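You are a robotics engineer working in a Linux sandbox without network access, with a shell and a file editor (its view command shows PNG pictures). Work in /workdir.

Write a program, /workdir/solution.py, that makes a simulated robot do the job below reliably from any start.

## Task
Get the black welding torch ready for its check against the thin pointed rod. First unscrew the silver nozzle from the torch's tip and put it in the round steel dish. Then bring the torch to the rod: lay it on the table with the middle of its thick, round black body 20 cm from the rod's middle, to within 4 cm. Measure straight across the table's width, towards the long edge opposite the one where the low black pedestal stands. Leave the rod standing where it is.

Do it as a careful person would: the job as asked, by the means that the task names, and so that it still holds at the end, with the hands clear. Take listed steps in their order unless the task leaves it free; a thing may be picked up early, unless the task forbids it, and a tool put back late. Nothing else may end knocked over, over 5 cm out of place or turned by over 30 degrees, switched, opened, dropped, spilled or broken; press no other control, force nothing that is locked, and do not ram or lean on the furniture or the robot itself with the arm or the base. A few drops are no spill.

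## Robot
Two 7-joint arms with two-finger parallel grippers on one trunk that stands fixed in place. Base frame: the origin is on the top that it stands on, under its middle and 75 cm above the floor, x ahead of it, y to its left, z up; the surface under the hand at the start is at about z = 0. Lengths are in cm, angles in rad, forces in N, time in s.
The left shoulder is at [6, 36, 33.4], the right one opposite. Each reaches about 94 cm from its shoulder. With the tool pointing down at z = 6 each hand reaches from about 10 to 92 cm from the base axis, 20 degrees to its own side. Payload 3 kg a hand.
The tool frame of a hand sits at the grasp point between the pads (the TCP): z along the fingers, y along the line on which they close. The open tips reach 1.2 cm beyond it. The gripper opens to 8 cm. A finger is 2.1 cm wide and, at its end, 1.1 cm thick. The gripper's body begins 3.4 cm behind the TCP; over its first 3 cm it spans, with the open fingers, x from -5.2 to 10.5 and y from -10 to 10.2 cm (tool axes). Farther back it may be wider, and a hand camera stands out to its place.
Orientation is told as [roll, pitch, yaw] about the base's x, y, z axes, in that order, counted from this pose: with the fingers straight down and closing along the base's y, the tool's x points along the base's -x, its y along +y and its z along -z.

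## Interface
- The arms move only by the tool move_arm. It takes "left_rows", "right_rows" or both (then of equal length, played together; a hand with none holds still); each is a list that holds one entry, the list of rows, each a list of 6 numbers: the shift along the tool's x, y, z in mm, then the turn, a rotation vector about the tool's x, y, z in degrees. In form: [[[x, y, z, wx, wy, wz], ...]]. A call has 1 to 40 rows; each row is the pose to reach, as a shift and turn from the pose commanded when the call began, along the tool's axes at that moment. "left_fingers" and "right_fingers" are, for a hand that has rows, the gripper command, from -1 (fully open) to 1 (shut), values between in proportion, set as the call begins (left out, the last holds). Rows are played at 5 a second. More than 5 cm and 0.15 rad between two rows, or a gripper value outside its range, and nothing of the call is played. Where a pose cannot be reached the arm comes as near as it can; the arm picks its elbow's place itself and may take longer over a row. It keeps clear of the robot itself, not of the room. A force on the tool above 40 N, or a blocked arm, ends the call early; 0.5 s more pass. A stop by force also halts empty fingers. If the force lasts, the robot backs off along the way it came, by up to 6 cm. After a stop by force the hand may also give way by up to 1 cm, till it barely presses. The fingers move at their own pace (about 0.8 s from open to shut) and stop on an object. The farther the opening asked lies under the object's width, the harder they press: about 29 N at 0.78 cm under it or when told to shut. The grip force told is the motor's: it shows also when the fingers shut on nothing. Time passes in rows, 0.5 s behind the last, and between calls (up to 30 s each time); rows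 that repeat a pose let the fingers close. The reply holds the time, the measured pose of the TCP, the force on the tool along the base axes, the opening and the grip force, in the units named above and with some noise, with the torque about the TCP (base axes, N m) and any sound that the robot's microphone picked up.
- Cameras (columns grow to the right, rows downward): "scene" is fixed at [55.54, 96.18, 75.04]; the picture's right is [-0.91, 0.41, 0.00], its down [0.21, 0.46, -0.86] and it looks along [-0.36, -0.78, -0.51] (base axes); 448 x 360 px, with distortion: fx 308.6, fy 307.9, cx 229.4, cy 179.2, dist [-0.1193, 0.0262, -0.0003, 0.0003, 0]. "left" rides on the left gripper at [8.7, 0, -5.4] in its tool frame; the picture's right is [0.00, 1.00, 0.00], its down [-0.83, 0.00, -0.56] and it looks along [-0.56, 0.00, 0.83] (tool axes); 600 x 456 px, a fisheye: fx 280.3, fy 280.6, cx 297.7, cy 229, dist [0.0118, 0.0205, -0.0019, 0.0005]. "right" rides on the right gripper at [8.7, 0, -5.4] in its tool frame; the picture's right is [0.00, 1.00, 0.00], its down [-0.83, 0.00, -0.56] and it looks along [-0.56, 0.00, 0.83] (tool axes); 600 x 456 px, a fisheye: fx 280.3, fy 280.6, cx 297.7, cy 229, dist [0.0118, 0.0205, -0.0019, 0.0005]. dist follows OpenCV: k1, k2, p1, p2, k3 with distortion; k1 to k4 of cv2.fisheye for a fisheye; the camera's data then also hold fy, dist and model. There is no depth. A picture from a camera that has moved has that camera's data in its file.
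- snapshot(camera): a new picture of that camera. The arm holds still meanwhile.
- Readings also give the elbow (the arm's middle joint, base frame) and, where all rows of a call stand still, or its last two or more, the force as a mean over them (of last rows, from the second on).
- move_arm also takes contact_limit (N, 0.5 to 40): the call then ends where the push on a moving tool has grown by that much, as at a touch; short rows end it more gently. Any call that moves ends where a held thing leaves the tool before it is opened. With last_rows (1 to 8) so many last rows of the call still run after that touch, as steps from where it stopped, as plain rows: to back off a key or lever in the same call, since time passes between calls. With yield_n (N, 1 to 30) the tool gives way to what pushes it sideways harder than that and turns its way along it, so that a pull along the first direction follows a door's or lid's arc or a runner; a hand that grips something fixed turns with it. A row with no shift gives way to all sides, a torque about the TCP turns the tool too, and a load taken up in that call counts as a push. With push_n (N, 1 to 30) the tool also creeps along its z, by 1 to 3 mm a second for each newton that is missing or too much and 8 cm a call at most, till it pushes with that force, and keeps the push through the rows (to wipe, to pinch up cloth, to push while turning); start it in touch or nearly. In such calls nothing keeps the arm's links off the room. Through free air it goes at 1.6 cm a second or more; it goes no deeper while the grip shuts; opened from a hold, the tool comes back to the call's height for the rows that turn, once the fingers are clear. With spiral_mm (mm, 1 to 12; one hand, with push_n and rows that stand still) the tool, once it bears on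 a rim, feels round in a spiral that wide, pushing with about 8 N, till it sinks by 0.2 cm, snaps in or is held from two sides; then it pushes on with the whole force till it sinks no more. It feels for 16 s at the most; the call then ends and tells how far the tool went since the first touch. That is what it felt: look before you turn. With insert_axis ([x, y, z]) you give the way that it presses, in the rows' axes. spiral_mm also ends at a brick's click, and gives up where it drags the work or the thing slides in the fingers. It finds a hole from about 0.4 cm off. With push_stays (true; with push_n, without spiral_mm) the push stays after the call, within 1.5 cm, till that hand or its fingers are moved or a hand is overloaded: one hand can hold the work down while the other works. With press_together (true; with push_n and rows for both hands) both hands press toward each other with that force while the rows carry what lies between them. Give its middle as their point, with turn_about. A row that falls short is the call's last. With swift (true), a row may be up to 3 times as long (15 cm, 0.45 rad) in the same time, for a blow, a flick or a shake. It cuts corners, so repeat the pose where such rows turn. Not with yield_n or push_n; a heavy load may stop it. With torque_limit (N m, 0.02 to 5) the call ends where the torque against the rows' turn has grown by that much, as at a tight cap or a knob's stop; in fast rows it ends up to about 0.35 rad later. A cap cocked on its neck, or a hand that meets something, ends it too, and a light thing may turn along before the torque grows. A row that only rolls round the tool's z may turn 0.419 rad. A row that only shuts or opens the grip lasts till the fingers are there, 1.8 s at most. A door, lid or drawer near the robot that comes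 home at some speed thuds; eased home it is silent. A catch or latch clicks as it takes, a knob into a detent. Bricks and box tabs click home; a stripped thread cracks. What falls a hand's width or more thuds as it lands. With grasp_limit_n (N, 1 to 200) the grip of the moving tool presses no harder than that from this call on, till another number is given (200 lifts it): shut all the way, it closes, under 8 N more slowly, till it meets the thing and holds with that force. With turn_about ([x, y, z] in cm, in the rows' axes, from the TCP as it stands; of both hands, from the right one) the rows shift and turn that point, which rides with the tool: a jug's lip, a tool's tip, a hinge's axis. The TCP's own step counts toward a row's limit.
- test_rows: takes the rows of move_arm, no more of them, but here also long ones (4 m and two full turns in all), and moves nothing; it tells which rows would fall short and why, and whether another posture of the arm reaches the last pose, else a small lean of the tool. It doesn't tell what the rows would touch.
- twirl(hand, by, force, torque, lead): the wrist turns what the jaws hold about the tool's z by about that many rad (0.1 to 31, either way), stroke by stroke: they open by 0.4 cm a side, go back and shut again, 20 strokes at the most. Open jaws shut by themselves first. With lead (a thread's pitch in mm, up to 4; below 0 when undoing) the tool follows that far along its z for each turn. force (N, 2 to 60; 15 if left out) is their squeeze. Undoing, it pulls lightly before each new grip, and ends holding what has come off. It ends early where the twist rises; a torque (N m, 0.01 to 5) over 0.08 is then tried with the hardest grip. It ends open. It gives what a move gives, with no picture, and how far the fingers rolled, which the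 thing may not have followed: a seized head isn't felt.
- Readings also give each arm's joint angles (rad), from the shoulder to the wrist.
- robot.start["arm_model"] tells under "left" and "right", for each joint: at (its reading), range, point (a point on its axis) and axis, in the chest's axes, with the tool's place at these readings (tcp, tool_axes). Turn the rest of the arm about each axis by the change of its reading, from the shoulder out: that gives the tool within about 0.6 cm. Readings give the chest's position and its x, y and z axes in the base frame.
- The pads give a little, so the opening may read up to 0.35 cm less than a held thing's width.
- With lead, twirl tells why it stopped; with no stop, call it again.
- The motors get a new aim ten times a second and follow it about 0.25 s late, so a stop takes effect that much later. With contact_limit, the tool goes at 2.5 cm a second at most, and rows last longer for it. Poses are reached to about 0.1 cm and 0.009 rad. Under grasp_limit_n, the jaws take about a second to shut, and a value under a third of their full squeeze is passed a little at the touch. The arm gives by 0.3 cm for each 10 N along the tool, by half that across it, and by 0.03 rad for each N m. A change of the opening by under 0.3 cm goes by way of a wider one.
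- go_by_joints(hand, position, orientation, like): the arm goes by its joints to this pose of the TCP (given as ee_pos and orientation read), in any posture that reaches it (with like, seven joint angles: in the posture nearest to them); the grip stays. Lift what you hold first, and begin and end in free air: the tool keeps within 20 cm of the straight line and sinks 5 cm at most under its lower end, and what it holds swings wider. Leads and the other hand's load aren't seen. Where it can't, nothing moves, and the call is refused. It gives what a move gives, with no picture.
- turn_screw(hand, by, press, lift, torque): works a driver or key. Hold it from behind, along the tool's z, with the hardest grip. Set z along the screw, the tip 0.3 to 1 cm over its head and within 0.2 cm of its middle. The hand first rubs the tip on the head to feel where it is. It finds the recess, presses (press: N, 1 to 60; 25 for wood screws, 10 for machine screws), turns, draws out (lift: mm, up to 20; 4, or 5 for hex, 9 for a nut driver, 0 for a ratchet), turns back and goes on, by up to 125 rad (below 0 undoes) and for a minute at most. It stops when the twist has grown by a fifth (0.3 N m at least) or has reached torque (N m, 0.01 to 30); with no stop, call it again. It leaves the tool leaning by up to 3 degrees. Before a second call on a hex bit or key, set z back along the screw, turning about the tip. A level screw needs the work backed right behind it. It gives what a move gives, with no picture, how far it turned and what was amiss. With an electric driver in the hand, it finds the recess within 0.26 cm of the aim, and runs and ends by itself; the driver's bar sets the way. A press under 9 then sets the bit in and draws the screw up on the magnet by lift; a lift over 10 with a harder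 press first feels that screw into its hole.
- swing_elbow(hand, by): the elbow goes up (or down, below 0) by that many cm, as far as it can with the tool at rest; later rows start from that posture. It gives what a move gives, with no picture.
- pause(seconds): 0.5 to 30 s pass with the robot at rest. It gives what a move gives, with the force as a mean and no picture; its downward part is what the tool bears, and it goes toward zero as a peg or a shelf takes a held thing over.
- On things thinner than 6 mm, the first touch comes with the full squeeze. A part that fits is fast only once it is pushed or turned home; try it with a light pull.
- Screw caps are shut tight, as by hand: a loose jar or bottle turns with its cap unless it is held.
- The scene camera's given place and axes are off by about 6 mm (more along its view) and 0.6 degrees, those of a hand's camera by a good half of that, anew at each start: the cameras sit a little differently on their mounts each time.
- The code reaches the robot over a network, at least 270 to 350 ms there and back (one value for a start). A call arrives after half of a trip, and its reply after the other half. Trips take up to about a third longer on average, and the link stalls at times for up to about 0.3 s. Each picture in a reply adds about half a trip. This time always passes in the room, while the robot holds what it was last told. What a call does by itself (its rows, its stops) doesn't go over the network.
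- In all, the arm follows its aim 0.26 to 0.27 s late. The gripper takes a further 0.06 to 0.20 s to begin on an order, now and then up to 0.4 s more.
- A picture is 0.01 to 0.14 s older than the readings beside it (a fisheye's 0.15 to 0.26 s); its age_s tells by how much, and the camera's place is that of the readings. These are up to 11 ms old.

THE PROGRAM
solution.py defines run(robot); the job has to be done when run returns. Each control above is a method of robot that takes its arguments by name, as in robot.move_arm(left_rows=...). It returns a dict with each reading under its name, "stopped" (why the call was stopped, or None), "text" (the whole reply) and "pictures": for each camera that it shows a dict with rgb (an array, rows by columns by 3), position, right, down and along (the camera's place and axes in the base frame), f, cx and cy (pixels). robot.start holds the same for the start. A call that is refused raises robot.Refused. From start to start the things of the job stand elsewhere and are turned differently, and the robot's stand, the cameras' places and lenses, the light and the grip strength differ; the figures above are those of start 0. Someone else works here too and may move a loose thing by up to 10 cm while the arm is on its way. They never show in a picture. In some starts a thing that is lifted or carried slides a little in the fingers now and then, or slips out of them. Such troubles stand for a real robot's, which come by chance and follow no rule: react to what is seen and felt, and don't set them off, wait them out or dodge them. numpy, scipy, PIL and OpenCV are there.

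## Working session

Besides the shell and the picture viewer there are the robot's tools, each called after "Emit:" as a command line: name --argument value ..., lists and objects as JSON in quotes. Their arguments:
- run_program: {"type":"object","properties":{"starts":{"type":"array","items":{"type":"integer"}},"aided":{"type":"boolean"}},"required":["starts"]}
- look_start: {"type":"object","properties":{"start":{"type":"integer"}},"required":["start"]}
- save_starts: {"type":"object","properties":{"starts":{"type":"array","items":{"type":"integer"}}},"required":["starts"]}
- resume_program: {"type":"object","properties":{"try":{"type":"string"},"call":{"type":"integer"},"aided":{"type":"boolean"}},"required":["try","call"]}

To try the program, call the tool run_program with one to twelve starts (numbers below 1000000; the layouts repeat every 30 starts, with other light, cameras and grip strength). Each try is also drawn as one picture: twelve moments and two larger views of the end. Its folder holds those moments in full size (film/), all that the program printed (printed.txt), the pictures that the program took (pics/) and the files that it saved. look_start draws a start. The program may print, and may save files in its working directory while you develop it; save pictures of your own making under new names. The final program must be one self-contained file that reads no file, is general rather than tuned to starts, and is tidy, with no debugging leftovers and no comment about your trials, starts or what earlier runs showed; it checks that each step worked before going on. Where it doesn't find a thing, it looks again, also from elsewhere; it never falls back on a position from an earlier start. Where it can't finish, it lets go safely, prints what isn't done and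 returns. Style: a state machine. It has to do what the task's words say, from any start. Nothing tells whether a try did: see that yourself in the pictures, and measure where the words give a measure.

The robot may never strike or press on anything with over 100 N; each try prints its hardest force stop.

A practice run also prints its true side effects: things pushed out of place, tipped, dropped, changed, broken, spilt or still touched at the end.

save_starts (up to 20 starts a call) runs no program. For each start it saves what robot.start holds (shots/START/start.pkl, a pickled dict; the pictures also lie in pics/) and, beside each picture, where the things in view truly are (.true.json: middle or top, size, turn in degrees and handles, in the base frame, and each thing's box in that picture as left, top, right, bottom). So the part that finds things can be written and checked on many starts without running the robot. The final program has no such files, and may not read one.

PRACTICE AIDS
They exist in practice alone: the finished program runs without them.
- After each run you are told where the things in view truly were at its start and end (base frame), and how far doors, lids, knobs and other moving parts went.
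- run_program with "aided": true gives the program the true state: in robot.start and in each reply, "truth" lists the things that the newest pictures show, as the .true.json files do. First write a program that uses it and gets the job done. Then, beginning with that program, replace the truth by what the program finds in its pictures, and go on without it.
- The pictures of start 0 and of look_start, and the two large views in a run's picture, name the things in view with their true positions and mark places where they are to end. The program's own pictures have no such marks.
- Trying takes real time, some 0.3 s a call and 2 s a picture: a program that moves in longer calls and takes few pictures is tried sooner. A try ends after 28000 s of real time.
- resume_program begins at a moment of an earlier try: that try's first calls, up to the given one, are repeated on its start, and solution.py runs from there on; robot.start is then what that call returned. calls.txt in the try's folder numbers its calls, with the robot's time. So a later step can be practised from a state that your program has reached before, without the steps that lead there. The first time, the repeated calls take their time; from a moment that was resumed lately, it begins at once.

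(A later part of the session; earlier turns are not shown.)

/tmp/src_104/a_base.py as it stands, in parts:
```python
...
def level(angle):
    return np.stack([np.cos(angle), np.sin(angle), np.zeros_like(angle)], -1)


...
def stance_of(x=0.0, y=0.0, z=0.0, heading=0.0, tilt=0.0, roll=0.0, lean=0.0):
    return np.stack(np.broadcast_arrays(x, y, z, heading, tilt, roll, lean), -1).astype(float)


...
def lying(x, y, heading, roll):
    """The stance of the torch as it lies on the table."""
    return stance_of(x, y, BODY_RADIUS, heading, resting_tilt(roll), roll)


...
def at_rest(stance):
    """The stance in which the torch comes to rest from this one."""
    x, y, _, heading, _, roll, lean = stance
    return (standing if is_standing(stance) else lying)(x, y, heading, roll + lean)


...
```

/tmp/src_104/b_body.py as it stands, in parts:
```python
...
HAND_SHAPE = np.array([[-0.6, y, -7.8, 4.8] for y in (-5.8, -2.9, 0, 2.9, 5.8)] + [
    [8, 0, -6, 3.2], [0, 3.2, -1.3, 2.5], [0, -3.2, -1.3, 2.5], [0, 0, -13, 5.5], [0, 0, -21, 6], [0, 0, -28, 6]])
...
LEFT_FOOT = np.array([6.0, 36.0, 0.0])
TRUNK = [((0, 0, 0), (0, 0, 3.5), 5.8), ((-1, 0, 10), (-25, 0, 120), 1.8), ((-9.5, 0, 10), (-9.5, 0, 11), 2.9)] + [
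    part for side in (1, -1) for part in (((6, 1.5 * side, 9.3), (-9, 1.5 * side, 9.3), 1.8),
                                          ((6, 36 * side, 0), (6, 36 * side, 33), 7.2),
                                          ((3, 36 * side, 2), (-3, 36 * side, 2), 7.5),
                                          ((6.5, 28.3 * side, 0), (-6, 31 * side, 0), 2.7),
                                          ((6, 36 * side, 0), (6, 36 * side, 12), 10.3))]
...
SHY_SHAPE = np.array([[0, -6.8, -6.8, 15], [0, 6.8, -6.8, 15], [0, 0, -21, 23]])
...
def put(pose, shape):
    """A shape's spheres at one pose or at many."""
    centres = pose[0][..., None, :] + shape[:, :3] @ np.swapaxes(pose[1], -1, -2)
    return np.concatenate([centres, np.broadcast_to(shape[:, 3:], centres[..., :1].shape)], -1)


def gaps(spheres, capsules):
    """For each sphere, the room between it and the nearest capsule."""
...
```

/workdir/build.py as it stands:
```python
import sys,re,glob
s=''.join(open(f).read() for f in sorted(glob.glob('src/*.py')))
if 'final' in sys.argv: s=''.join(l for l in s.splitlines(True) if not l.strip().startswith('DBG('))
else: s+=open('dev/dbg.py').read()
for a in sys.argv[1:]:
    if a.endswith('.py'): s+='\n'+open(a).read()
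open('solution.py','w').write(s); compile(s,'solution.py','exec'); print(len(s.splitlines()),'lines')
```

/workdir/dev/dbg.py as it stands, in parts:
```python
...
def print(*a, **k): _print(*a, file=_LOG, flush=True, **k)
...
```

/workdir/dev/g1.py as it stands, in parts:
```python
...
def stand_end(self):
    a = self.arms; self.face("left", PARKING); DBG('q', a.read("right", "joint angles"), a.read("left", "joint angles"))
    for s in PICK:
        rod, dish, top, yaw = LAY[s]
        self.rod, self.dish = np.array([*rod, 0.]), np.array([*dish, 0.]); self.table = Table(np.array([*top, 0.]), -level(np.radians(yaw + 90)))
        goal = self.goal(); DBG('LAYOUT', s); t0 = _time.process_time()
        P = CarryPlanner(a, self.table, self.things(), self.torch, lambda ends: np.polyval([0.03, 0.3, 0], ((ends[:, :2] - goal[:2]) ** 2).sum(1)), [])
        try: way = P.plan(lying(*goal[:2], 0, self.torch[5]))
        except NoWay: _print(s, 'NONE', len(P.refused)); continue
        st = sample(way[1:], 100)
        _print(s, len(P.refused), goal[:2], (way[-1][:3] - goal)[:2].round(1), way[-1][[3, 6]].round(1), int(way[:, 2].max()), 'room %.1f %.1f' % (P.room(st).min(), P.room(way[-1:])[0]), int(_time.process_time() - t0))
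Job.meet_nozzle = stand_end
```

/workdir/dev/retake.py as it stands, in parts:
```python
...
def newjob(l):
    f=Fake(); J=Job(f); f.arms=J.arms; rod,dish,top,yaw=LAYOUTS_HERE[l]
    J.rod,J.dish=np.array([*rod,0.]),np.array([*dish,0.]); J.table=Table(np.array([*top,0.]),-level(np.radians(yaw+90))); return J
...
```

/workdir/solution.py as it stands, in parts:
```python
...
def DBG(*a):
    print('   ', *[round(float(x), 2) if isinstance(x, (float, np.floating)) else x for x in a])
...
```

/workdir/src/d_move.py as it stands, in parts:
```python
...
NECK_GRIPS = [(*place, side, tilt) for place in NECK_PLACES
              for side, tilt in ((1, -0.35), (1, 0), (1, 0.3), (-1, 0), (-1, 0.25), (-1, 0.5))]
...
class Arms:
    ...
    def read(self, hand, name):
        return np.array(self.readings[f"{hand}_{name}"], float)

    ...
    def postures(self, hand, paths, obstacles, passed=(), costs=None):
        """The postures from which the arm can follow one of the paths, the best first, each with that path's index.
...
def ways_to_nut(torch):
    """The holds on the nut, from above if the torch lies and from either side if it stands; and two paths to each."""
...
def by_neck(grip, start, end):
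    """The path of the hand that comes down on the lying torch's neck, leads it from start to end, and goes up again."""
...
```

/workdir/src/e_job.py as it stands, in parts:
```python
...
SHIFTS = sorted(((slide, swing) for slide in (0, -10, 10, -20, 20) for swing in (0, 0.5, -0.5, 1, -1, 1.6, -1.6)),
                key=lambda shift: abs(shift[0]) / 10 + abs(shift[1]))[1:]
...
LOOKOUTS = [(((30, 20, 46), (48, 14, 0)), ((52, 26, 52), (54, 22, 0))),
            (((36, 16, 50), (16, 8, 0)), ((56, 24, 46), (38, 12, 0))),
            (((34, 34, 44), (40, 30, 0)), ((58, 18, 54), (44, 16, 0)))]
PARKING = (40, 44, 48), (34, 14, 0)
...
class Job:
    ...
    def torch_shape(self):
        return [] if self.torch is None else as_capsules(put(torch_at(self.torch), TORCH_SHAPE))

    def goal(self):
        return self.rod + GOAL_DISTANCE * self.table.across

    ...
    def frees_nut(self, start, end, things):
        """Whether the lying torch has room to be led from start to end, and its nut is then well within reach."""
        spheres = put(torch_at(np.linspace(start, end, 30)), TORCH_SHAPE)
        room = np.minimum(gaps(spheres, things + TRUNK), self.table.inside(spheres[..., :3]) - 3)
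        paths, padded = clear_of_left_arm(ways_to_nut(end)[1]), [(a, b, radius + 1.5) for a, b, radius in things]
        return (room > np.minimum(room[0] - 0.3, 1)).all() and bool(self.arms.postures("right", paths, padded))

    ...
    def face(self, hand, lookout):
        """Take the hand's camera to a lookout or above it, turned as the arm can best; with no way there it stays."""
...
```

```bash
cd /workdir && cat src/d_move.py
```

```text
# ---------------------------------------------------------------- moving

HOLD = 0.2 * Z, axes([-np.sin(1.01), 0, -np.cos(1.01)], -Z)
CARRY_HEIGHT, MOST_LEAN = 10.5, 0.3
# The torch is laid down with its neck raised by this much, so that its body touches first.
NECK_RAISE = 0.06
# The room that each sphere of the carried torch and of its hand is to keep from the things.
MARGINS = np.repeat([2.2, 1.0], [len(TORCH_SHAPE), len(HAND_SHAPE)])
# How the neck may be gripped: where, in which direction it runs there, the way of the hand's x along it, and its tilt.
NECK_PLACES = [(up * Z, Z) for up in (4, 7, 10)] + [(BEND + out * NOZZLE_AXIS, NOZZLE_AXIS) for out in (2.5, 4.5)]
NECK_GRIPS = [(*place, side, tilt) for place in NECK_PLACES
              for side, tilt in ((1, -0.35), (1, 0), (1, 0.3), (-1, 0), (-1, 0.25), (-1, 0.5))]
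STANCE_SCALE = stance_of(1, 1, 1.3, heading=18, tilt=18, lean=18)


class Arms:
    """The two arms with their cameras and latest readings."""

    def __init__(self, robot):
        self.robot, self.readings, self.rng = robot, robot.start, np.random.default_rng(0)
        self.chains, self.mounts, self.mounting_errors = {}, {}, {}
        for hand in HANDS:
            picture, tool = robot.start["pictures"][hand], self.pose(hand)
            self.chains[hand] = Chain(robot.start["arm_model"][hand], robot.start["chest position"])
            self.mounts[hand] = compose(inverse(tool), (picture["position"], axes(picture["along"], picture["right"])))
            self.mounting_errors[hand] = mounting_error(picture, tool)

    def read(self, hand, name):
        return np.array(self.readings[f"{hand}_{name}"], float)

    def pose(self, hand):
        return self.read(hand, "ee_pos"), Rotation.from_euler("xyz", self.read(hand, "orientation")).as_matrix() @ TOOL_DOWN

    def shape(self, hand):
        return self.chains[hand].shape(self.read(hand, "joint angles")[None])[0]

    def grips(self, hand):
        """Whether the fingers are shut on anything."""
        return self.read(hand, "gripper_width") > 0.8 and self.read(hand, "grip_force") > 5

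    def holds(self, hand, width, within=0.45):
        return self.grips(hand) and abs(self.read(hand, "gripper_width") - width) < within

    def wait(self, seconds):
        self.readings = self.robot.pause(seconds=seconds)

    def look(self, camera, masked=HANDS):
        """A new view, blind where the masked arms are."""
        picture = self.robot.snapshot(camera=camera)["pictures"][camera]
        if camera in HANDS:
            picture = dict(picture, position=picture["position"] + self.pose(camera)[1] @ self.mounting_errors[camera])
        return View(picture, [sphere for hand in masked for sphere in self.shape(hand) if sphere[3] > 2.5])

    def aim(self, hand, eye, target, down):
        """The hand's pose at which its camera looks from eye at target, with the picture's lower edge towards down."""
        along = np.subtract(target, eye)
        return compose((np.array(eye, float), axes(along, np.cross(down, along))), inverse(self.mounts[hand]))

    def play(self, hand, rows, opening=None, **options):
        """Play rows of shifts (cm) and turns (rad) in the tool's axes; tells why they were stopped, if so."""
        if opening is not None:
            options[f"{hand}_fingers"] = 1 - opening / 4
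        self.readings = self.robot.move_arm(**{f"{hand}_rows": in_robot_units(rows)}, **options)
        return self.readings["stopped"]

    def grip(self, hand, opening):
        """Shut or open the fingers; as a stop by force halts them, an opening is then ordered once more."""
        if self.play(hand, np.zeros((5, 6)), opening) and opening > 0:
            self.play(hand, np.zeros((5, 6)), opening)

    def rows(self, hand, poses):
        position, rotation = self.pose(hand)
        return [[*(p - position) @ rotation, *turn_between(rotation, r)] for p, r in poses]

    def refusal(self, hand, path):
        """The index of the first pose of the path that the robot says it would not reach, if there is one."""
        reply = self.robot.test_rows(**{f"{hand}_rows": in_robot_units(self.rows(hand, path))})["text"]
        DBG('test', reply[:14], reply[reply.find('('):][:70])
        short = re.search(r"row (\d+)", reply)
        return int(short[1]) - 1 if short else None

    def probe(self, hand, path, length=2.5, angle=0.12, **options):
        """Move along a path; tells why it was stopped, if so."""
        poses = steps([self.pose(hand), *path], length, angle)
        for first in range(0, len(poses), 40):
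            stopped = self.play(hand, self.rows(hand, poses[first:first + 40]), **options)
            if stopped:
                return stopped
        miss = np.array(self.rows(hand, poses[-1:])[0])
        if np.linalg.norm(miss[:3]) > 2 or np.linalg.norm(miss[3:]) > 0.1:
            raise Trouble(f"the {hand} arm fell short of its way")
        return None

    def move(self, hand, path, **options):
        """Move along a path that should be free."""
        stopped = self.probe(hand, path, **options)
        if stopped:
            raise Trouble(f"the {hand} arm was stopped: {stopped}")

    def bear_down(self, hand, push):
        """Go up or down until the table pushes about this hard on the hand; the longer it takes, the less exactly."""
        for count in range(30):
            missing = push - self.read(hand, "force")[2]
            if abs(missing) < 2 + count / 8:
                return
            DBG('  bear', self.read(hand, "force"), self.pose(hand)[0])
            shift = -Z * np.clip(0.03 * missing, -0.4, 0.4) @ self.pose(hand)[1]
            if self.play(hand, [[*shift, 0, 0, 0]] * 3):
                return
        raise Trouble(f"the {hand} hand's load does not come to rest on the table")

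    def back_off(self, hand, obstacles):
        """Draw the hand into free air, backwards or upwards, by the way with the most room that it can follow."""
        start, obstacles = self.pose(hand), [*obstacles, *TRUNK, *as_capsules(self.shape(OTHER[hand]))]
        if start[0][2] > 20 and gaps(put(start, HAND_SHAPE), obstacles).min() > 4:
            return
        outward = unit((start[0] - self.shape(hand)[0, :3]) * FLAT)
        outs = [shifted(start, 12 * unit(way)) for way in (-start[1][:, 2], Z - start[1][:, 2], Z, Z + 0.7 * outward)]
        paths = [[out, shifted(out, Z * max(0, 22 - out[0][2]))] for out in outs]

        def crowding(path):
            return sum(np.exp(-gaps(put(pose, HAND_SHAPE), obstacles).min()) for pose in steps([start, *path], 1, 1))

        DBG('back off', hand, [round(float(crowding(path)), 1) for path in paths])
        paths.sort(key=crowding)
        for path in paths + [path[:1] for path in paths]:
            if self.refusal(hand, path) is None and not self.probe(hand, path, length=0.5, contact_limit=10):
                return
        if gaps(put(self.pose(hand), HAND_SHAPE), obstacles).min() < 0:
            raise Trouble(f"the {hand} hand cannot be drawn back")

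    def postures(self, hand, paths, obstacles, passed=(), costs=None):
        """The postures from which the arm can follow one of the paths, the best first, each with that path's index.

        What is passed is avoided on the way to the start only, and an arm that is in a tight spot may leave it.
        Costs count against the paths.
        """
        if not paths:
            return []
        chain, now, tries = self.chains[hand], self.read(hand, "joint angles"), 16
        obstacles = [*obstacles, *TRUNK, *as_capsules(self.shape(OTHER[hand]))]
        seeds = np.vstack([now, chain.home + self.rng.normal(size=(tries - 1, 7)) * [0.6, 0.3, 0.6, 0.3, 0.7, 0.4, 1.3]])
        stations = [[np.repeat(part, tries, 0) for part in zip(*poses)] for poses in zip(*paths)]
        first, margin = chain.solve(stations[0], np.tile(seeds, (len(paths), 1)), 50)
        shares = np.linspace(0, 1, 15)[:, None, None] ** 1.4
        postures = now + shares * (first - now)
        room = np.array([chain.room(q, [*obstacles, *passed]) for q in postures])
        room = (room + np.maximum(1 - room[0], 0) * (1 - shares[..., 0]))[1:].min(0)
        track = np.stack([chain.forward(q)[0] for q in postures])
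        detour = (np.maximum(np.linalg.norm(track - track[0] - shares * (track[-1] - track[0]), axis=2).max(0) - 18, 0)
                  + np.maximum(track[[0, -1], :, 2].min(0) - track[..., 2].min(0) - 4, 0))
        q = first
        for station in stations[1:]:
            q, slack = chain.solve(station, q, 14)
            margin, room = np.minimum(margin, slack), np.minimum(room, chain.room(q, obstacles))
        index = np.arange(len(q)) // tries
        score = np.minimum(margin, 0.5) + np.minimum(room, 5) / 10 - 0.06 * np.linalg.norm(first - now, axis=1)
        score -= 0.05 * detour + (0 if costs is None else np.take(costs, index))
        good = [k for k in np.argsort(-score) if margin[k] > 0.03 and room[k] > 0]
        DBG('postures', len(good), np.sort(margin)[-1:], np.sort(room)[-1:], np.sort(np.minimum(margin * 10, room))[-1:])
        return [(first[k], index[k]) for n, k in enumerate(good) if (abs(first[k] - first[good[:n]]).max(1) > 0.3).all()]

    def reach(self, hand, paths, obstacles, passed=(), costs=None):
        """Go by the joints to the start of the path that the arm can follow best, and tell its index."""
        for posture, index in self.postures(hand, paths, obstacles, passed, costs)[:10]:
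            position, rotation = paths[index][0]
            orientation = Rotation.from_matrix(rotation @ TOOL_DOWN).as_euler("xyz")
            DBG('reach', hand, int(index), posture)
            try:
                self.readings = self.robot.go_by_joints(hand=hand, position=position.tolist(),
                                                        orientation=orientation.tolist(), like=posture.tolist())
            except self.robot.Refused:
                continue
            if self.readings["stopped"]:
                raise Trouble(f"the {hand} arm was stopped: {self.readings['stopped']}")
            return index
        raise NoWay(f"the {hand} arm finds no free way")


def in_robot_units(rows):
    return [(np.array(rows) * np.repeat([10, 180 / np.pi], 3)).tolist()]


def holding(stance, off=0.0, along=0.0):
    """The pose of the hand that holds the torch by its nut in this stance, or is so far off it and along its neck."""
    return compose(torch_at(stance - stance_of(roll=stance[..., 5])), shifted(HOLD, [off, 0, along]))


def ways_to_nut(torch):
    """The holds on the nut, from above if the torch lies and from either side if it stands; and two paths to each."""
    x, y, _, heading, _, roll, _ = at_rest(torch)
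    if is_standing(torch):
        holds = [standing(x, y, heading, roll), standing(x, y, heading + 2 * roll, -roll)]
    else:
        holds = [leaned(lying(x, y, heading, roll), lean) for lean in (0, -MOST_LEAN, MOST_LEAN)]
    return holds, [[holding(hold, *away), holding(hold, 9), holding(hold)] for hold in holds for away in ((20, 7), (14, 2))]


def by_neck(grip, start, end):
    """The path of the hand that comes down on the lying torch's neck, leads it from start to end, and goes up again."""
    place, direction, side, tilt = grip

    def pose(stance, rise, back):
        origin, rotation = torch_at(stance)
        point, along = origin + rotation @ place, unit(rotation @ direction * FLAT)
        down = unit(-Z - along * np.tan(tilt))
        return point * FLAT + (max(point[2], 1.8) + rise) * Z - back * down, axes(down, side * along)

    return ([pose(start, 0, back) for back in (16, 5, 0)] + [pose(stance, 1.5, 0) for stance in np.linspace(start, end, 8)]
            + [pose(end, 0, back) for back in (0, 8)])


def clear_of_left_arm(paths):
    """Those paths of the right hand that keep the distance from the left arm's column that the robot wants."""
    column = [(LEFT_FOOT, LEFT_FOOT + 33 * Z, 1)]
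    return [path for path in paths if all(gaps(put(pose, SHY_SHAPE), column).min() > 0 for pose in path)]


def carried(stance):
    """Spheres round the torch in this stance and round the hand that holds it."""
    return np.concatenate([put(torch_at(stance), TORCH_SHAPE), put(holding(stance), HAND_SHAPE)], -2)


def hand_path(way):
    """The poses, in short steps, of the hand that takes the torch along a way of stances."""
    return [holding(stance) for stance in sample(way, int(leg_lengths(way).sum() / 1.8) + 1, 1)]


def crosswise(nozzle, angle, back=0.0, out=0.0):
    """The pose of a hand across the nozzle, turned about it by angle from above, drawn back and moved out along it."""
    middle, axis = nozzle
    rotation = turn(axis * angle) @ axes(axis * axis[2] - Z, axis)
    return middle + out * axis - back * rotation[:, 2], rotation


def from_above(point, axis, height, tilt=0.0):
    """The pose of the left hand so high over a point, its x along axis or tilted up from that.

    Near its own foot the arm has to lean outward, the more the higher it is.
    """
    away = (point - LEFT_FOOT) * FLAT
    lean = np.clip((33 - np.linalg.norm(away)) / 22, 0, 0.65) * min(1, 0.4 + height / 14)
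    down = unit(axis * np.tan(tilt) - unit(away) * np.tan(lean) - Z)
    return point - down * height, axes(down, axis)


class CarryPlanner:
    """Plans how the right hand carries the torch, by breeding ways that are drawn at random.

    A way is an array of stances: the start, one above it, three in free air, one just over the end, and the end.
    """

    def __init__(self, arms, table, things, start, cost, blocked):
        self.arms, self.table, self.things, self.start, self.cost = arms, table, things, start, cost
        self.trunk, self.blocked, self.refused = TRUNK + as_capsules(arms.shape("left")[::2]), blocked, []
        shoulder, elbow = arms.shape("left")[[0, 5], :3]
        self.left_arm = [(LEFT_FOOT, shoulder, 0), (shoulder, elbow, 0)]
        lift = carried(np.linspace(start, start + stance_of(z=max(CARRY_HEIGHT - start[2], 0)), 5))
        self.first_rooms = [gaps(lift, capsules).min(0) - 0.2 for capsules in (self.trunk, things)]

    def room(self, stances, spare=0.0):
        """The room round the torch and the hand, beyond what is wanted; near the start, what they have there will do."""
        spheres, gone = carried(stances), np.linalg.norm((stances - self.start)[..., None, :2], axis=-1)
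        from_trunk, from_things = (np.minimum(first + gone / 4, wanted)
                                   for first, wanted in zip(self.first_rooms, (np.expand_dims(spare, -1), MARGINS)))
        return np.min([(gaps(spheres, self.trunk) - from_trunk).min(-1), (gaps(spheres, self.things) - from_things).min(-1),
                       gaps(put(holding(stances), SHY_SHAPE[:2]), [(LEFT_FOOT, LEFT_FOOT + 12 * Z, 0.6)]).min(-1),
                       self.table.inside(spheres[..., :len(TORCH_SHAPE), :3]).min(-1) + 15 * spare - 1,
                       self.table.inside(stances[..., :3]) - 6], 0)

    def doubt(self, stances):
        """How likely ways through these stances are to fail: near the left arm, or near stances that failed lately."""
        nearness = -gaps(put(holding(stances), SHY_SHAPE), self.left_arm).min((-1, -2))
        apart = [np.linalg.norm((stances - failed) * STANCE_SCALE, axis=-1).min(-1)
                 for failed in self.blocked + self.refused[-12:]]
        return 0.8 * np.maximum(nearness, 0) + sum(2 * np.exp(-(d / 5) ** 2) + np.exp(-(d / 15) ** 2) for d in apart)

    def rate(self, ways, count):
        """Each way's score, judged at so many stances, and whether it is free and within the arm's reach."""
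        stances = sample(ways[:, 1:], count)
        to_go = np.linalg.norm(stances[..., :3] - ways[:, -1:, :3], axis=-1)
        room = self.room(stances, np.minimum(to_go / 8, 1.5))
        tightest = room.min(1)
        crowding = (3 * np.exp(-np.maximum(tightest, 0)) + 6 * np.maximum(0.2 - tightest, 0)
                    + 3 * np.exp(-room.clip(-3) / 3).mean(1))
        over_things = gaps(put(torch_at(stances), TORCH_SHAPE[::3]) * [1, 1, 0, 1], self.things).min((1, 2)) < 1.2
        q, margin = np.tile(self.arms.read("right", "joint angles"), (len(ways), 1)), np.inf
        for station in stances.transpose(1, 0, 2):
            q, slack = self.arms.chains["right"].solve(holding(station), q, 3)
            margin = np.minimum(margin, slack)
        strain = 6 * np.exp(-8 * np.maximum(margin, 0)) - 30 * np.minimum(margin, 0)
        effort = 0.015 * leg_lengths(ways).sum(1) + 0.1 * ways[..., 2].max(1) + 4 * abs(ways[:, -1, 6])
        cost = crowding + over_things + strain + effort + self.doubt(stances) + self.cost(ways[:, -1])
        return -cost, (tightest > 0) & (margin > 0.02)

    def complete(self, free, ends):
        """The ways through these free stances to these ends."""
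        start = np.broadcast_to(self.start, ends.shape)
        ends[:, 6] = np.clip(ends[:, 6], -MOST_LEAN, MOST_LEAN)
        ends[:, 4] = 0 if is_standing(ends[0]) else resting_tilt(ends[:, 5:].sum(1)) - NECK_RAISE
        ways = np.stack([start, start, *free.transpose(1, 0, 2), ends + stance_of(z=1), ends], 1)
        ways[:, 1:4, 2] = np.maximum(ways[:, 1:4, 2], CARRY_HEIGHT)
        ways[:, 2:4, 6] = np.clip(ways[:, 2:4, 6], -MOST_LEAN, MOST_LEAN)
        ways[:, 2:4, 4] = np.clip(ways[:, 2:4, 4], 0, resting_tilt(ways[:, 2:4, 5:].sum(-1)))
        ways[:, 4, 2], ways[:, 4, 4:] = np.maximum(ways[:, 4, 2], ends[:, 2] + 3.5), ends[:, 4:]
        return ways

    def draw(self, goal, count):
        rng, many = self.arms.rng, 10 * count
        spread = 12 * rng.random(many) ** 2
        ends = goal + rng.uniform(-1, 1, (many, 7)) * stance_of(spread, spread, heading=np.pi)
        ends[:, 6] = rng.choice([-MOST_LEAN, 0, MOST_LEAN], many)
        merit = np.minimum(self.room(ends), 1) * 3 - self.doubt(ends[:, None]) - self.cost(ends) + rng.gumbel(size=many)
        ends = ends[np.argsort(-merit)[:count]]
        swing = (ends[:, 3] - self.start[3] + np.pi) % (2 * np.pi) - np.pi
        ends[:, 3] = self.start[3] + swing - 2 * np.pi * np.sign(swing) * (rng.random(count) < abs(swing) / 12)
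        shares = np.minimum(np.sort(rng.uniform(0.1, 1.1, (count, 3, 7)), 1) + [[0], [0], [1]], 1)
        free = self.start + (ends - self.start)[:, None] * shares
        wildness = rng.random((count, 1, 1))
        free += rng.normal(size=free.shape) * stance_of(20, 20, heading=0.6, tilt=0.4) * [[1], [1], [0.3]] * wildness
        free[..., 2] += rng.uniform(0, 55, (count, 3)) * wildness[..., 0] ** 2
        return self.complete(free, ends)

    def select(self, ways, score, count, alike):
        """The best ways, with no more than so many that are alike in their height and their end's heading."""
        ways = ways[np.argsort(-score)]
        kind = np.round(ways[:, -1, 3] / 0.6) + 0.5 * (ways[..., 2].max(1) > 22)
        return ways[np.tril(kind == kind[:, None]).sum(1) <= alike][:count]

    def breed(self, ways, generations):
        rng = self.arms.rng
        for count in np.linspace(30, 12, generations).astype(int):
            parents = self.select(ways, self.rate(ways, rng.integers(22, 30))[0], count, 3)
            ways = np.repeat(parents, 300 // count, 0)
            noise = rng.normal(size=ways.shape) * rng.uniform(0.1, 1.3, (len(ways), 1, 1)) * (rng.random(ways.shape) < 0.35)
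            free = ways[:, 2:5] + noise[:, 2:5] * stance_of(5, 5, 5, heading=0.3, tilt=0.3, lean=0.1) * [[1], [1], [0.6]]
            ends = ways[:, -1] + noise[:, -1] * stance_of(0.7, 0.7, heading=0.12, lean=0.1)
            ways = np.vstack([parents, self.complete(free, ends)])
        return ways

    def plan(self, goal):
        """A free way that ends near the goal and that the robot says it can follow."""
        for _ in range(10):
            ways = self.breed(self.draw(goal, 1500), 16)
            for _ in range(7):
                ways = self.breed(ways, 7)
                score, good = self.rate(ways, 100)
                DBG('carry', ways[score.argmax(), 2:5, :5].round(1).tolist(), ways[score.argmax(), -1], 'score', score.max(), good.sum())
                if not good.any():
                    self.refused.append(ways[score.argmax(), -1])
                    continue
                way = ways[good][score[good].argmax()]
                stances = np.vstack([sample(way[:5], 32, 1), sample(way[4:], 6, 1)])
                refused = self.arms.refusal("right", [holding(stance) for stance in stances])
                if refused is None:
                    return way
                self.refused.append(stances[refused:refused + 3].mean(0))
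        raise NoWay("there is no free way for the torch")


def leg_lengths(ways):
    return np.linalg.norm(np.diff(ways, axis=-2) * STANCE_SCALE, axis=-1) + 1e-6


def sample(ways, count, crowding=1.3):
    """So many stances along each of the ways, closer together towards the end."""
    legs = leg_lengths(ways)[..., None, :]
    marks = legs.sum(-1, keepdims=True) * (1 - np.linspace(1, 0, count + 1)[1:, None] ** crowding)
    return ways[..., :1, :] + np.clip((marks - legs.cumsum(-1)) / legs + 1, 0, 1) @ np.diff(ways, axis=-2)
```

```bash
cd /workdir && cat dev/sw8.py; cat dev/retake.py | head -50; cat dev/x_drop.py; cat dev/endview.py
```

```text
__name__='x'; exec(open('dev/retake.py').read())
D,bad=pickle.load(open('/tmp/drops.pkl','rb')); part=int(sys.argv[1])
keys={tuple(t) for _,t in bad}; COL=[(LEFT_FOOT,LEFT_FOOT+33*Z,0)]
def okshy(path,m=0): return all(gaps(put(p,SHY_SHAPE),COL).min()>m for p in path)
extra=[(l,t) for l,t in D if tuple(t) not in keys and not okshy(ways_to_nut(t)[1][1])]
real=[(7,lying(13.2,2.5,1.32,-1.42)),(19,lying(26.3,4.86,1.74,1.42)),(23,lying(29.33,10,2.13,1.95)),(21,lying(23.58,6.74,1.93,1.42)),(11,lying(34.7,-10.6,0.71,1.42)),(7,lying(26.94,1.82,1.94,1.95))]
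for i,(l,t) in enumerate(real+bad+extra):
    if i%2!=part: continue
    J=newjob(l); J.torch=t; J.face('left',PARKING); J.face('right',LOOKOUTS[0][1]); t0=time.time(); res=[]
    if J.arms.postures('right',[p for p in ways_to_nut(t)[1] if okshy(p)],J.things(),J.torch_shape()): continue
    J.lead=lambda path,end: res.append((end-t)[[0,1,3]].round(1))
    try: J.shift_torch()
    except NoWay: res='NOWAY'
    print(i,l,t[[0,1,3,5]].round(1),res,'%.0fs'%(time.time()-t0),flush=True)
exec(open('dev/lg.py').read()); exec(open('dev/lay.py').read())
import re,os,collections
def DBG(*a): pass
start=pickle.load(open('shots/1/start.pkl','rb'))
class Fake:
    Refused=RuntimeError
    def __init__(s): s.start=start
    def go_by_joints(s,hand,position,orientation,like):
        r=dict(s.arms.readings); r[hand+'_joint angles']=like; r[hand+'_ee_pos']=position; r[hand+'_orientation']=orientation; r['stopped']=None; return r
    def test_rows(s,**k): return {'text':'every row is ok'}
def newjob(l):
    f=Fake(); J=Job(f); f.arms=J.arms; rod,dish,top,yaw=LAYOUTS_HERE[l]
    J.rod,J.dish=np.array([*rod,0.]),np.array([*dish,0.]); J.table=Table(np.array([*top,0.]),-level(np.radians(yaw+90))); return J
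def drops():
    rng=np.random.default_rng(1); out=[]
    for d in sorted(glob.glob('runs/068_*')+glob.glob('runs/071_*')+glob.glob('runs/070_*')):
        s=open(d+'/log.txt').read(); l=int(d.split('start')[1])%30
        if '== lay_torch' not in s: continue
        s=s[s.index('== lay_torch'):]; s=s[:s.index('lifted')] if 'lifted' in s else s
        m=re.findall(r'carry (\[\[.*\]\]) \[(.*?)\]',s)
        if not m: continue
        free=np.array(eval(m[-1][0])); end=np.array(m[-1][1].split(),float)
        way=np.array([standing(48,-19,1.5,1.42)]+[[*f,1.42,0] for f in free]+[end])
        for st in sample(way,6,1)[:-1]:
            p=st[:3]+level(st[3])*rng.uniform(0,11)*(1-st[4]/1.76)*1.5+rng.normal(size=3)*2
            out.append((l,lying(p[0],p[1],st[3]+rng.normal()*0.3,1.42*rng.choice([1,-1]))))
    return out
if __name__=='__main__':
  C=collections.Counter()
  for l,t in drops():
    J=newjob(l); J.torch=t
    if gaps(put(torch_at(t),TORCH_SHAPE),[(J.rod,J.rod+Z*13,0.8)]+J.things()[1:]+TRUNK).min()<0: C['collides']+=1; continue
    res={}
    for hand in HANDS:
        J=newjob(l); J.torch=t
        J.face(OTHER[hand],PARKING); J.face(hand,LOOKOUTS[0][1]); r0=J.arms.readings
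        col=np.array([6,36*(1 if hand=='right' else -1),0.]); sh,el=J.arms.shape(OTHER[hand])[[0,5],:3]
        for name,leans,aw,rod in (('now',[0],((20,7),(9,0),(0,0)),2.0),('lean',[0,-.3,.3],((20,7),(9,0),(0,0)),1.0),('short',[0,-.3,.3],((14,2),(9,0),(0,0)),1.0)):
            J.arms.readings=r0
            ch=[t+stance_of(roll=-a,lean=a) for a in leans]
            paths=[[holding(s,*a) for a in aw] for s in ch]
            paths=[p for p in paths if min(gaps(put(q,SHY_SHAPE),[(col,sh,0),(sh,el,0)]).min() for q in p)>-1]
            try:
                if not paths: raise NoWay()
                J.arms.reach(hand,paths,[(J.rod,J.rod+Z*ROD_HEIGHT,rod)]+J.things()[1:],J.torch_shape()); res[hand,name]=1
            except NoWay: res[hand,name]=0
    C['n']+=1
    for k,v in res.items(): C[k]+=v
    for name in ('now','lean','short'): C['either',name]+=max(res['left',name],res['right',name])
    if not res['right','now']: print(l,t[[0,1,3]].round(1),'miss %.1f'%J.miss(),[res[k] for k in sorted(res)],flush=True)
MOST_TROUBLES = 6
_done = []
_go, _carry = Job.go_on, Job.carry
def _go_on(self):
    if self.nozzle_is == ON_TORCH and self.arms.grips("right") and is_standing(self.torch):
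        pass
    return _go(self)
def _meet(self):
    self.nozzle_is = IN_DISH
    return self.lay_torch
Job.meet_nozzle = _meet
def _carry2(self, goal, cost):
    if _done or is_standing(goal): return _carry(self, goal, cost)
    _done.append(1); arms = self.arms
    way = CarryPlanner(arms, self.table, self.things(), self.torch, lambda ends: cost(ends - goal), self.blocked).plan(goal)
    stances = sample(way[1:5], 30, 1)
    def badness(s):
        t = lying(*s[[0, 1, 3]], s[5])
        if s[4] < 1.0 or gaps(put(torch_at(t), TORCH_SHAPE), self.things() + TRUNK).min() < 1: return 99
        return max(min(min(gaps(put(p, HAND_SHAPE), self.things() + TRUNK).min(), gaps(put(p, SHY_SHAPE), [(LEFT_FOOT, LEFT_FOOT + 33 * Z, 0)]).min()) for p in path) for path in ways_to_nut(t)[1])
    b = [badness(s) for s in stances]; k = int(np.argmin(b)); print('MODE drop', stances[k], '%.1f' % b[k])
    arms.move("right", hand_path(way[:2]), length=0.6)
    arms.move("right", [holding(s) for s in stances[:k + 1]])
    arms.grip("right", 8)
    self.turn_back(way)
    raise Trouble("dropped on purpose")
Job.carry = _carry2
import sys, glob, json, numpy as np, cv2
sys.path.insert(0,'/workdir')
from PIL import Image
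import importlib.util
spec=importlib.util.spec_from_file_location('S','/workdir/solution.py'); S=importlib.util.module_from_spec(spec); spec.loader.exec_module(S)
def load(f):
    j=json.load(open(f.replace('.png','.json'))); j['rgb']=np.array(Image.open(f).convert('RGB')); return j
def tile(run,s,rod):
    f=sorted(glob.glob(f'/workdir/runs/{run}_start{s}/pics/*_right.png'))[-1]
    p=load(f); v=S.View(p)
    a=np.array([-1,0,0.]) if s%30 else np.array([-1,-1,0])/2**.5
    g=np.array([*rod,4.9])+20*a
    img=p['rgb'].copy()
    c=v.project(g+4*S.level(np.linspace(0,6.283,40))).astype(np.int32)
    cv2.polylines(img,[c],True,(0,255,0),1); u=v.project(g).astype(int); cv2.drawMarker(img,tuple(map(int,u)),(0,255,0),cv2.MARKER_CROSS,8)
    w=int(np.clip(np.ptp(c,axis=0).max()*1.6,60,150))
    pad=np.pad(img,((200,200),(200,200),(0,0)))
    t=cv2.resize(pad[u[1]+200-w:u[1]+200+w,u[0]+200-w:u[0]+200+w],(280,280)); cv2.putText(t,str(s),(4,18),0,0.6,(255,255,0),2)
    return t
def sheet(run,rods,out,n=4):
    T=[tile(run,s,r) for s,r in rods.items()]
    while len(T)%n: T.append(T[0]*0)
    Image.fromarray(np.vstack([np.hstack(T[i:i+n]) for i in range(0,len(T),n)])).save(out)
```

```bash
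cd /workdir && cat > dev/sw9.py <<'EOF'
__name__='x'; exec(open('dev/retake.py').read())
for l,t in [(7,lying(19.6,12.3,1.67,-1.42)),(23,lying(21.9,12.3,1.53,1.42)),(17,lying(29.1,4.5,4.53,1.42)),(17,lying(29.1,4.5,4.53,-1.42))]:
    J=newjob(l); J.torch=t; J.face('left',PARKING); J.face('right',LOOKOUTS[0][1])
    print('layout',l,'rod',J.rod,'dish',J.dish,'goal',J.goal())
    start,things,shape=at_rest(t),J.things(),J.torch_shape()
    print(' nut paths shy',[round(min(gaps(put(p,SHY_SHAPE),[(LEFT_FOOT,LEFT_FOOT+33*Z,1)]).min() for p in path),1) for path in ways_to_nut(t)[1]])
    print(' nut paths room',[round(min(gaps(put(p,HAND_SHAPE),things+TRUNK).min() for p in path),1) for path in ways_to_nut(t)[1]])
    grips=[g for g in NECK_GRIPS if gaps(put(by_neck(g,start,start)[2],HAND_SHAPE),shape[:2]).min()>1]
    for g in grips:
        path=by_neck(g,start,start)
        print('  ',g[0].round(1),g[2],g[3],'shy %.1f'%min(gaps(put(p,SHY_SHAPE),[(LEFT_FOOT,LEFT_FOOT+33*Z,1)]).min() for p in path),'room %.1f'%min(gaps(put(p,HAND_SHAPE),things+TRUNK).min() for p in path), 'post', len(J.arms.postures('right',[path],things,shape)))
    print(' frees',[(s,w) for s,w in SHIFTS if J.frees_nut(start,start+stance_of(*level(start[3]+w/2)*s,heading=w),things)])
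EOF
python3 build.py && time python3 dev/sw9.py 2>&1 | cut -c1-200
```

```text
1518 lines
layout 7 rod [38.  3.  0.] dish [55.3 32.3  0. ] goal [18.  3.  0.]
 nut paths shy [np.float64(-12.6), np.float64(-12.8), np.float64(-19.8), np.float64(-22.2), np.float64(-7.0), np.float64(-7.0)]
 nut paths room [np.float64(-6.2), np.float64(-2.5), np.float64(-10.6), np.float64(-11.4), np.float64(-0.6), np.float64(-0.6)]
   [0. 0. 4.] 1 0 shy -5.5 room -0.5 post 0
   [0. 0. 4.] 1 0.3 shy -11.2 room -2.1 post 0
   [0. 0. 4.] -1 0.5 shy -12.8 room -5.9 post 0
   [0. 0. 7.] 1 -0.35 shy -2.0 room -0.7 post 0
   [0. 0. 7.] 1 0 shy -7.8 room -1.7 post 0
   [0. 0. 7.] 1 0.3 shy -12.4 room -4.6 post 0
   [0. 0. 7.] -1 0.5 shy -12.8 room -7.6 post 0
   [ 0.  0. 10.] 1 -0.35 shy -4.5 room -1.9 post 0
   [ 0.  0. 10.] 1 0 shy -9.8 room -4.2 post 0
   [ 0.  0. 10.] 1 0.3 shy -12.8 room -7.0 post 0
   [ 0.  0. 10.] -1 0.25 shy -12.7 room -7.4 post 0
   [ 0.  0. 10.] -1 0.5 shy -12.7 room -9.2 post 0
   [ 1.6  0.  14.4] 1 -0.35 shy -6.6 room -7.4 post 0
   [ 1.6  0.  14.4] 1 0 shy -13.4 room -8.8 post 0
   [ 1.6  0.  14.4] 1 0.3 shy -19.4 room -9.1 post 0
   [ 1.6  0.  14.4] -1 0 shy -13.4 room -6.0 post 0
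   [ 1.6  0.  14.4] -1 0.25 shy -18.9 room -8.8 post 0
   [ 1.6  0.  14.4] -1 0.5 shy -19.5 room -11.8 post 0
   [ 2.9  0.  15.9] 1 -0.35 shy -8.6 room -8.6 post 0
   [ 2.9  0.  15.9] 1 0 shy -15.2 room -9.0 post 0
   [ 2.9  0.  15.9] 1 0.3 shy -19.6 room -10.2 post 0
   [ 2.9  0.  15.9] -1 0 shy -15.2 room -8.0 post 0
   [ 2.9  0.  15.9] -1 0.25 shy -19.5 room -10.5 post 0
   [ 2.9  0.  15.9] -1 0.5 shy -18.9 room -13.3 post 0
 frees [(0, -1), (-10, -0.5), (0, -1.6), (10, -1), (-20, 0), (-20, -0.5), (10, -1.6)]
Traceback (most recent call last):
  File "/workdir/dev/sw9.py", line 3, in <module>
    J=newjob(l); J.torch=t; J.face('left',PARKING); J.face('right',LOOKOUTS[0][1])
  File "<string>", line 12, in newjob
  File "<string>", line 28, in __init__
  File "<string>", line 25, in __init__
IndexError: only integers, slices (`:`), ellipsis (`...`), numpy.newaxis (`None`) and integer or boolean arrays are valid indices
real	0m4.280s
user	0m4.239s
sys	0m0.056s
```

```bash
cd /workdir && python3 build.py final && grep -c "DBG\|truth\|open(\|pickle" solution.py; awk 'length>125' solution.py | wc -l; python3 -m pyflakes solution.py 2>&1 | head; cp solution.py bak/final_107.py; rm -rf bak/src_107; cp -r src bak/src_107
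```

```text
1434 lines
0
0
python3.13: No module named pyflakes
```

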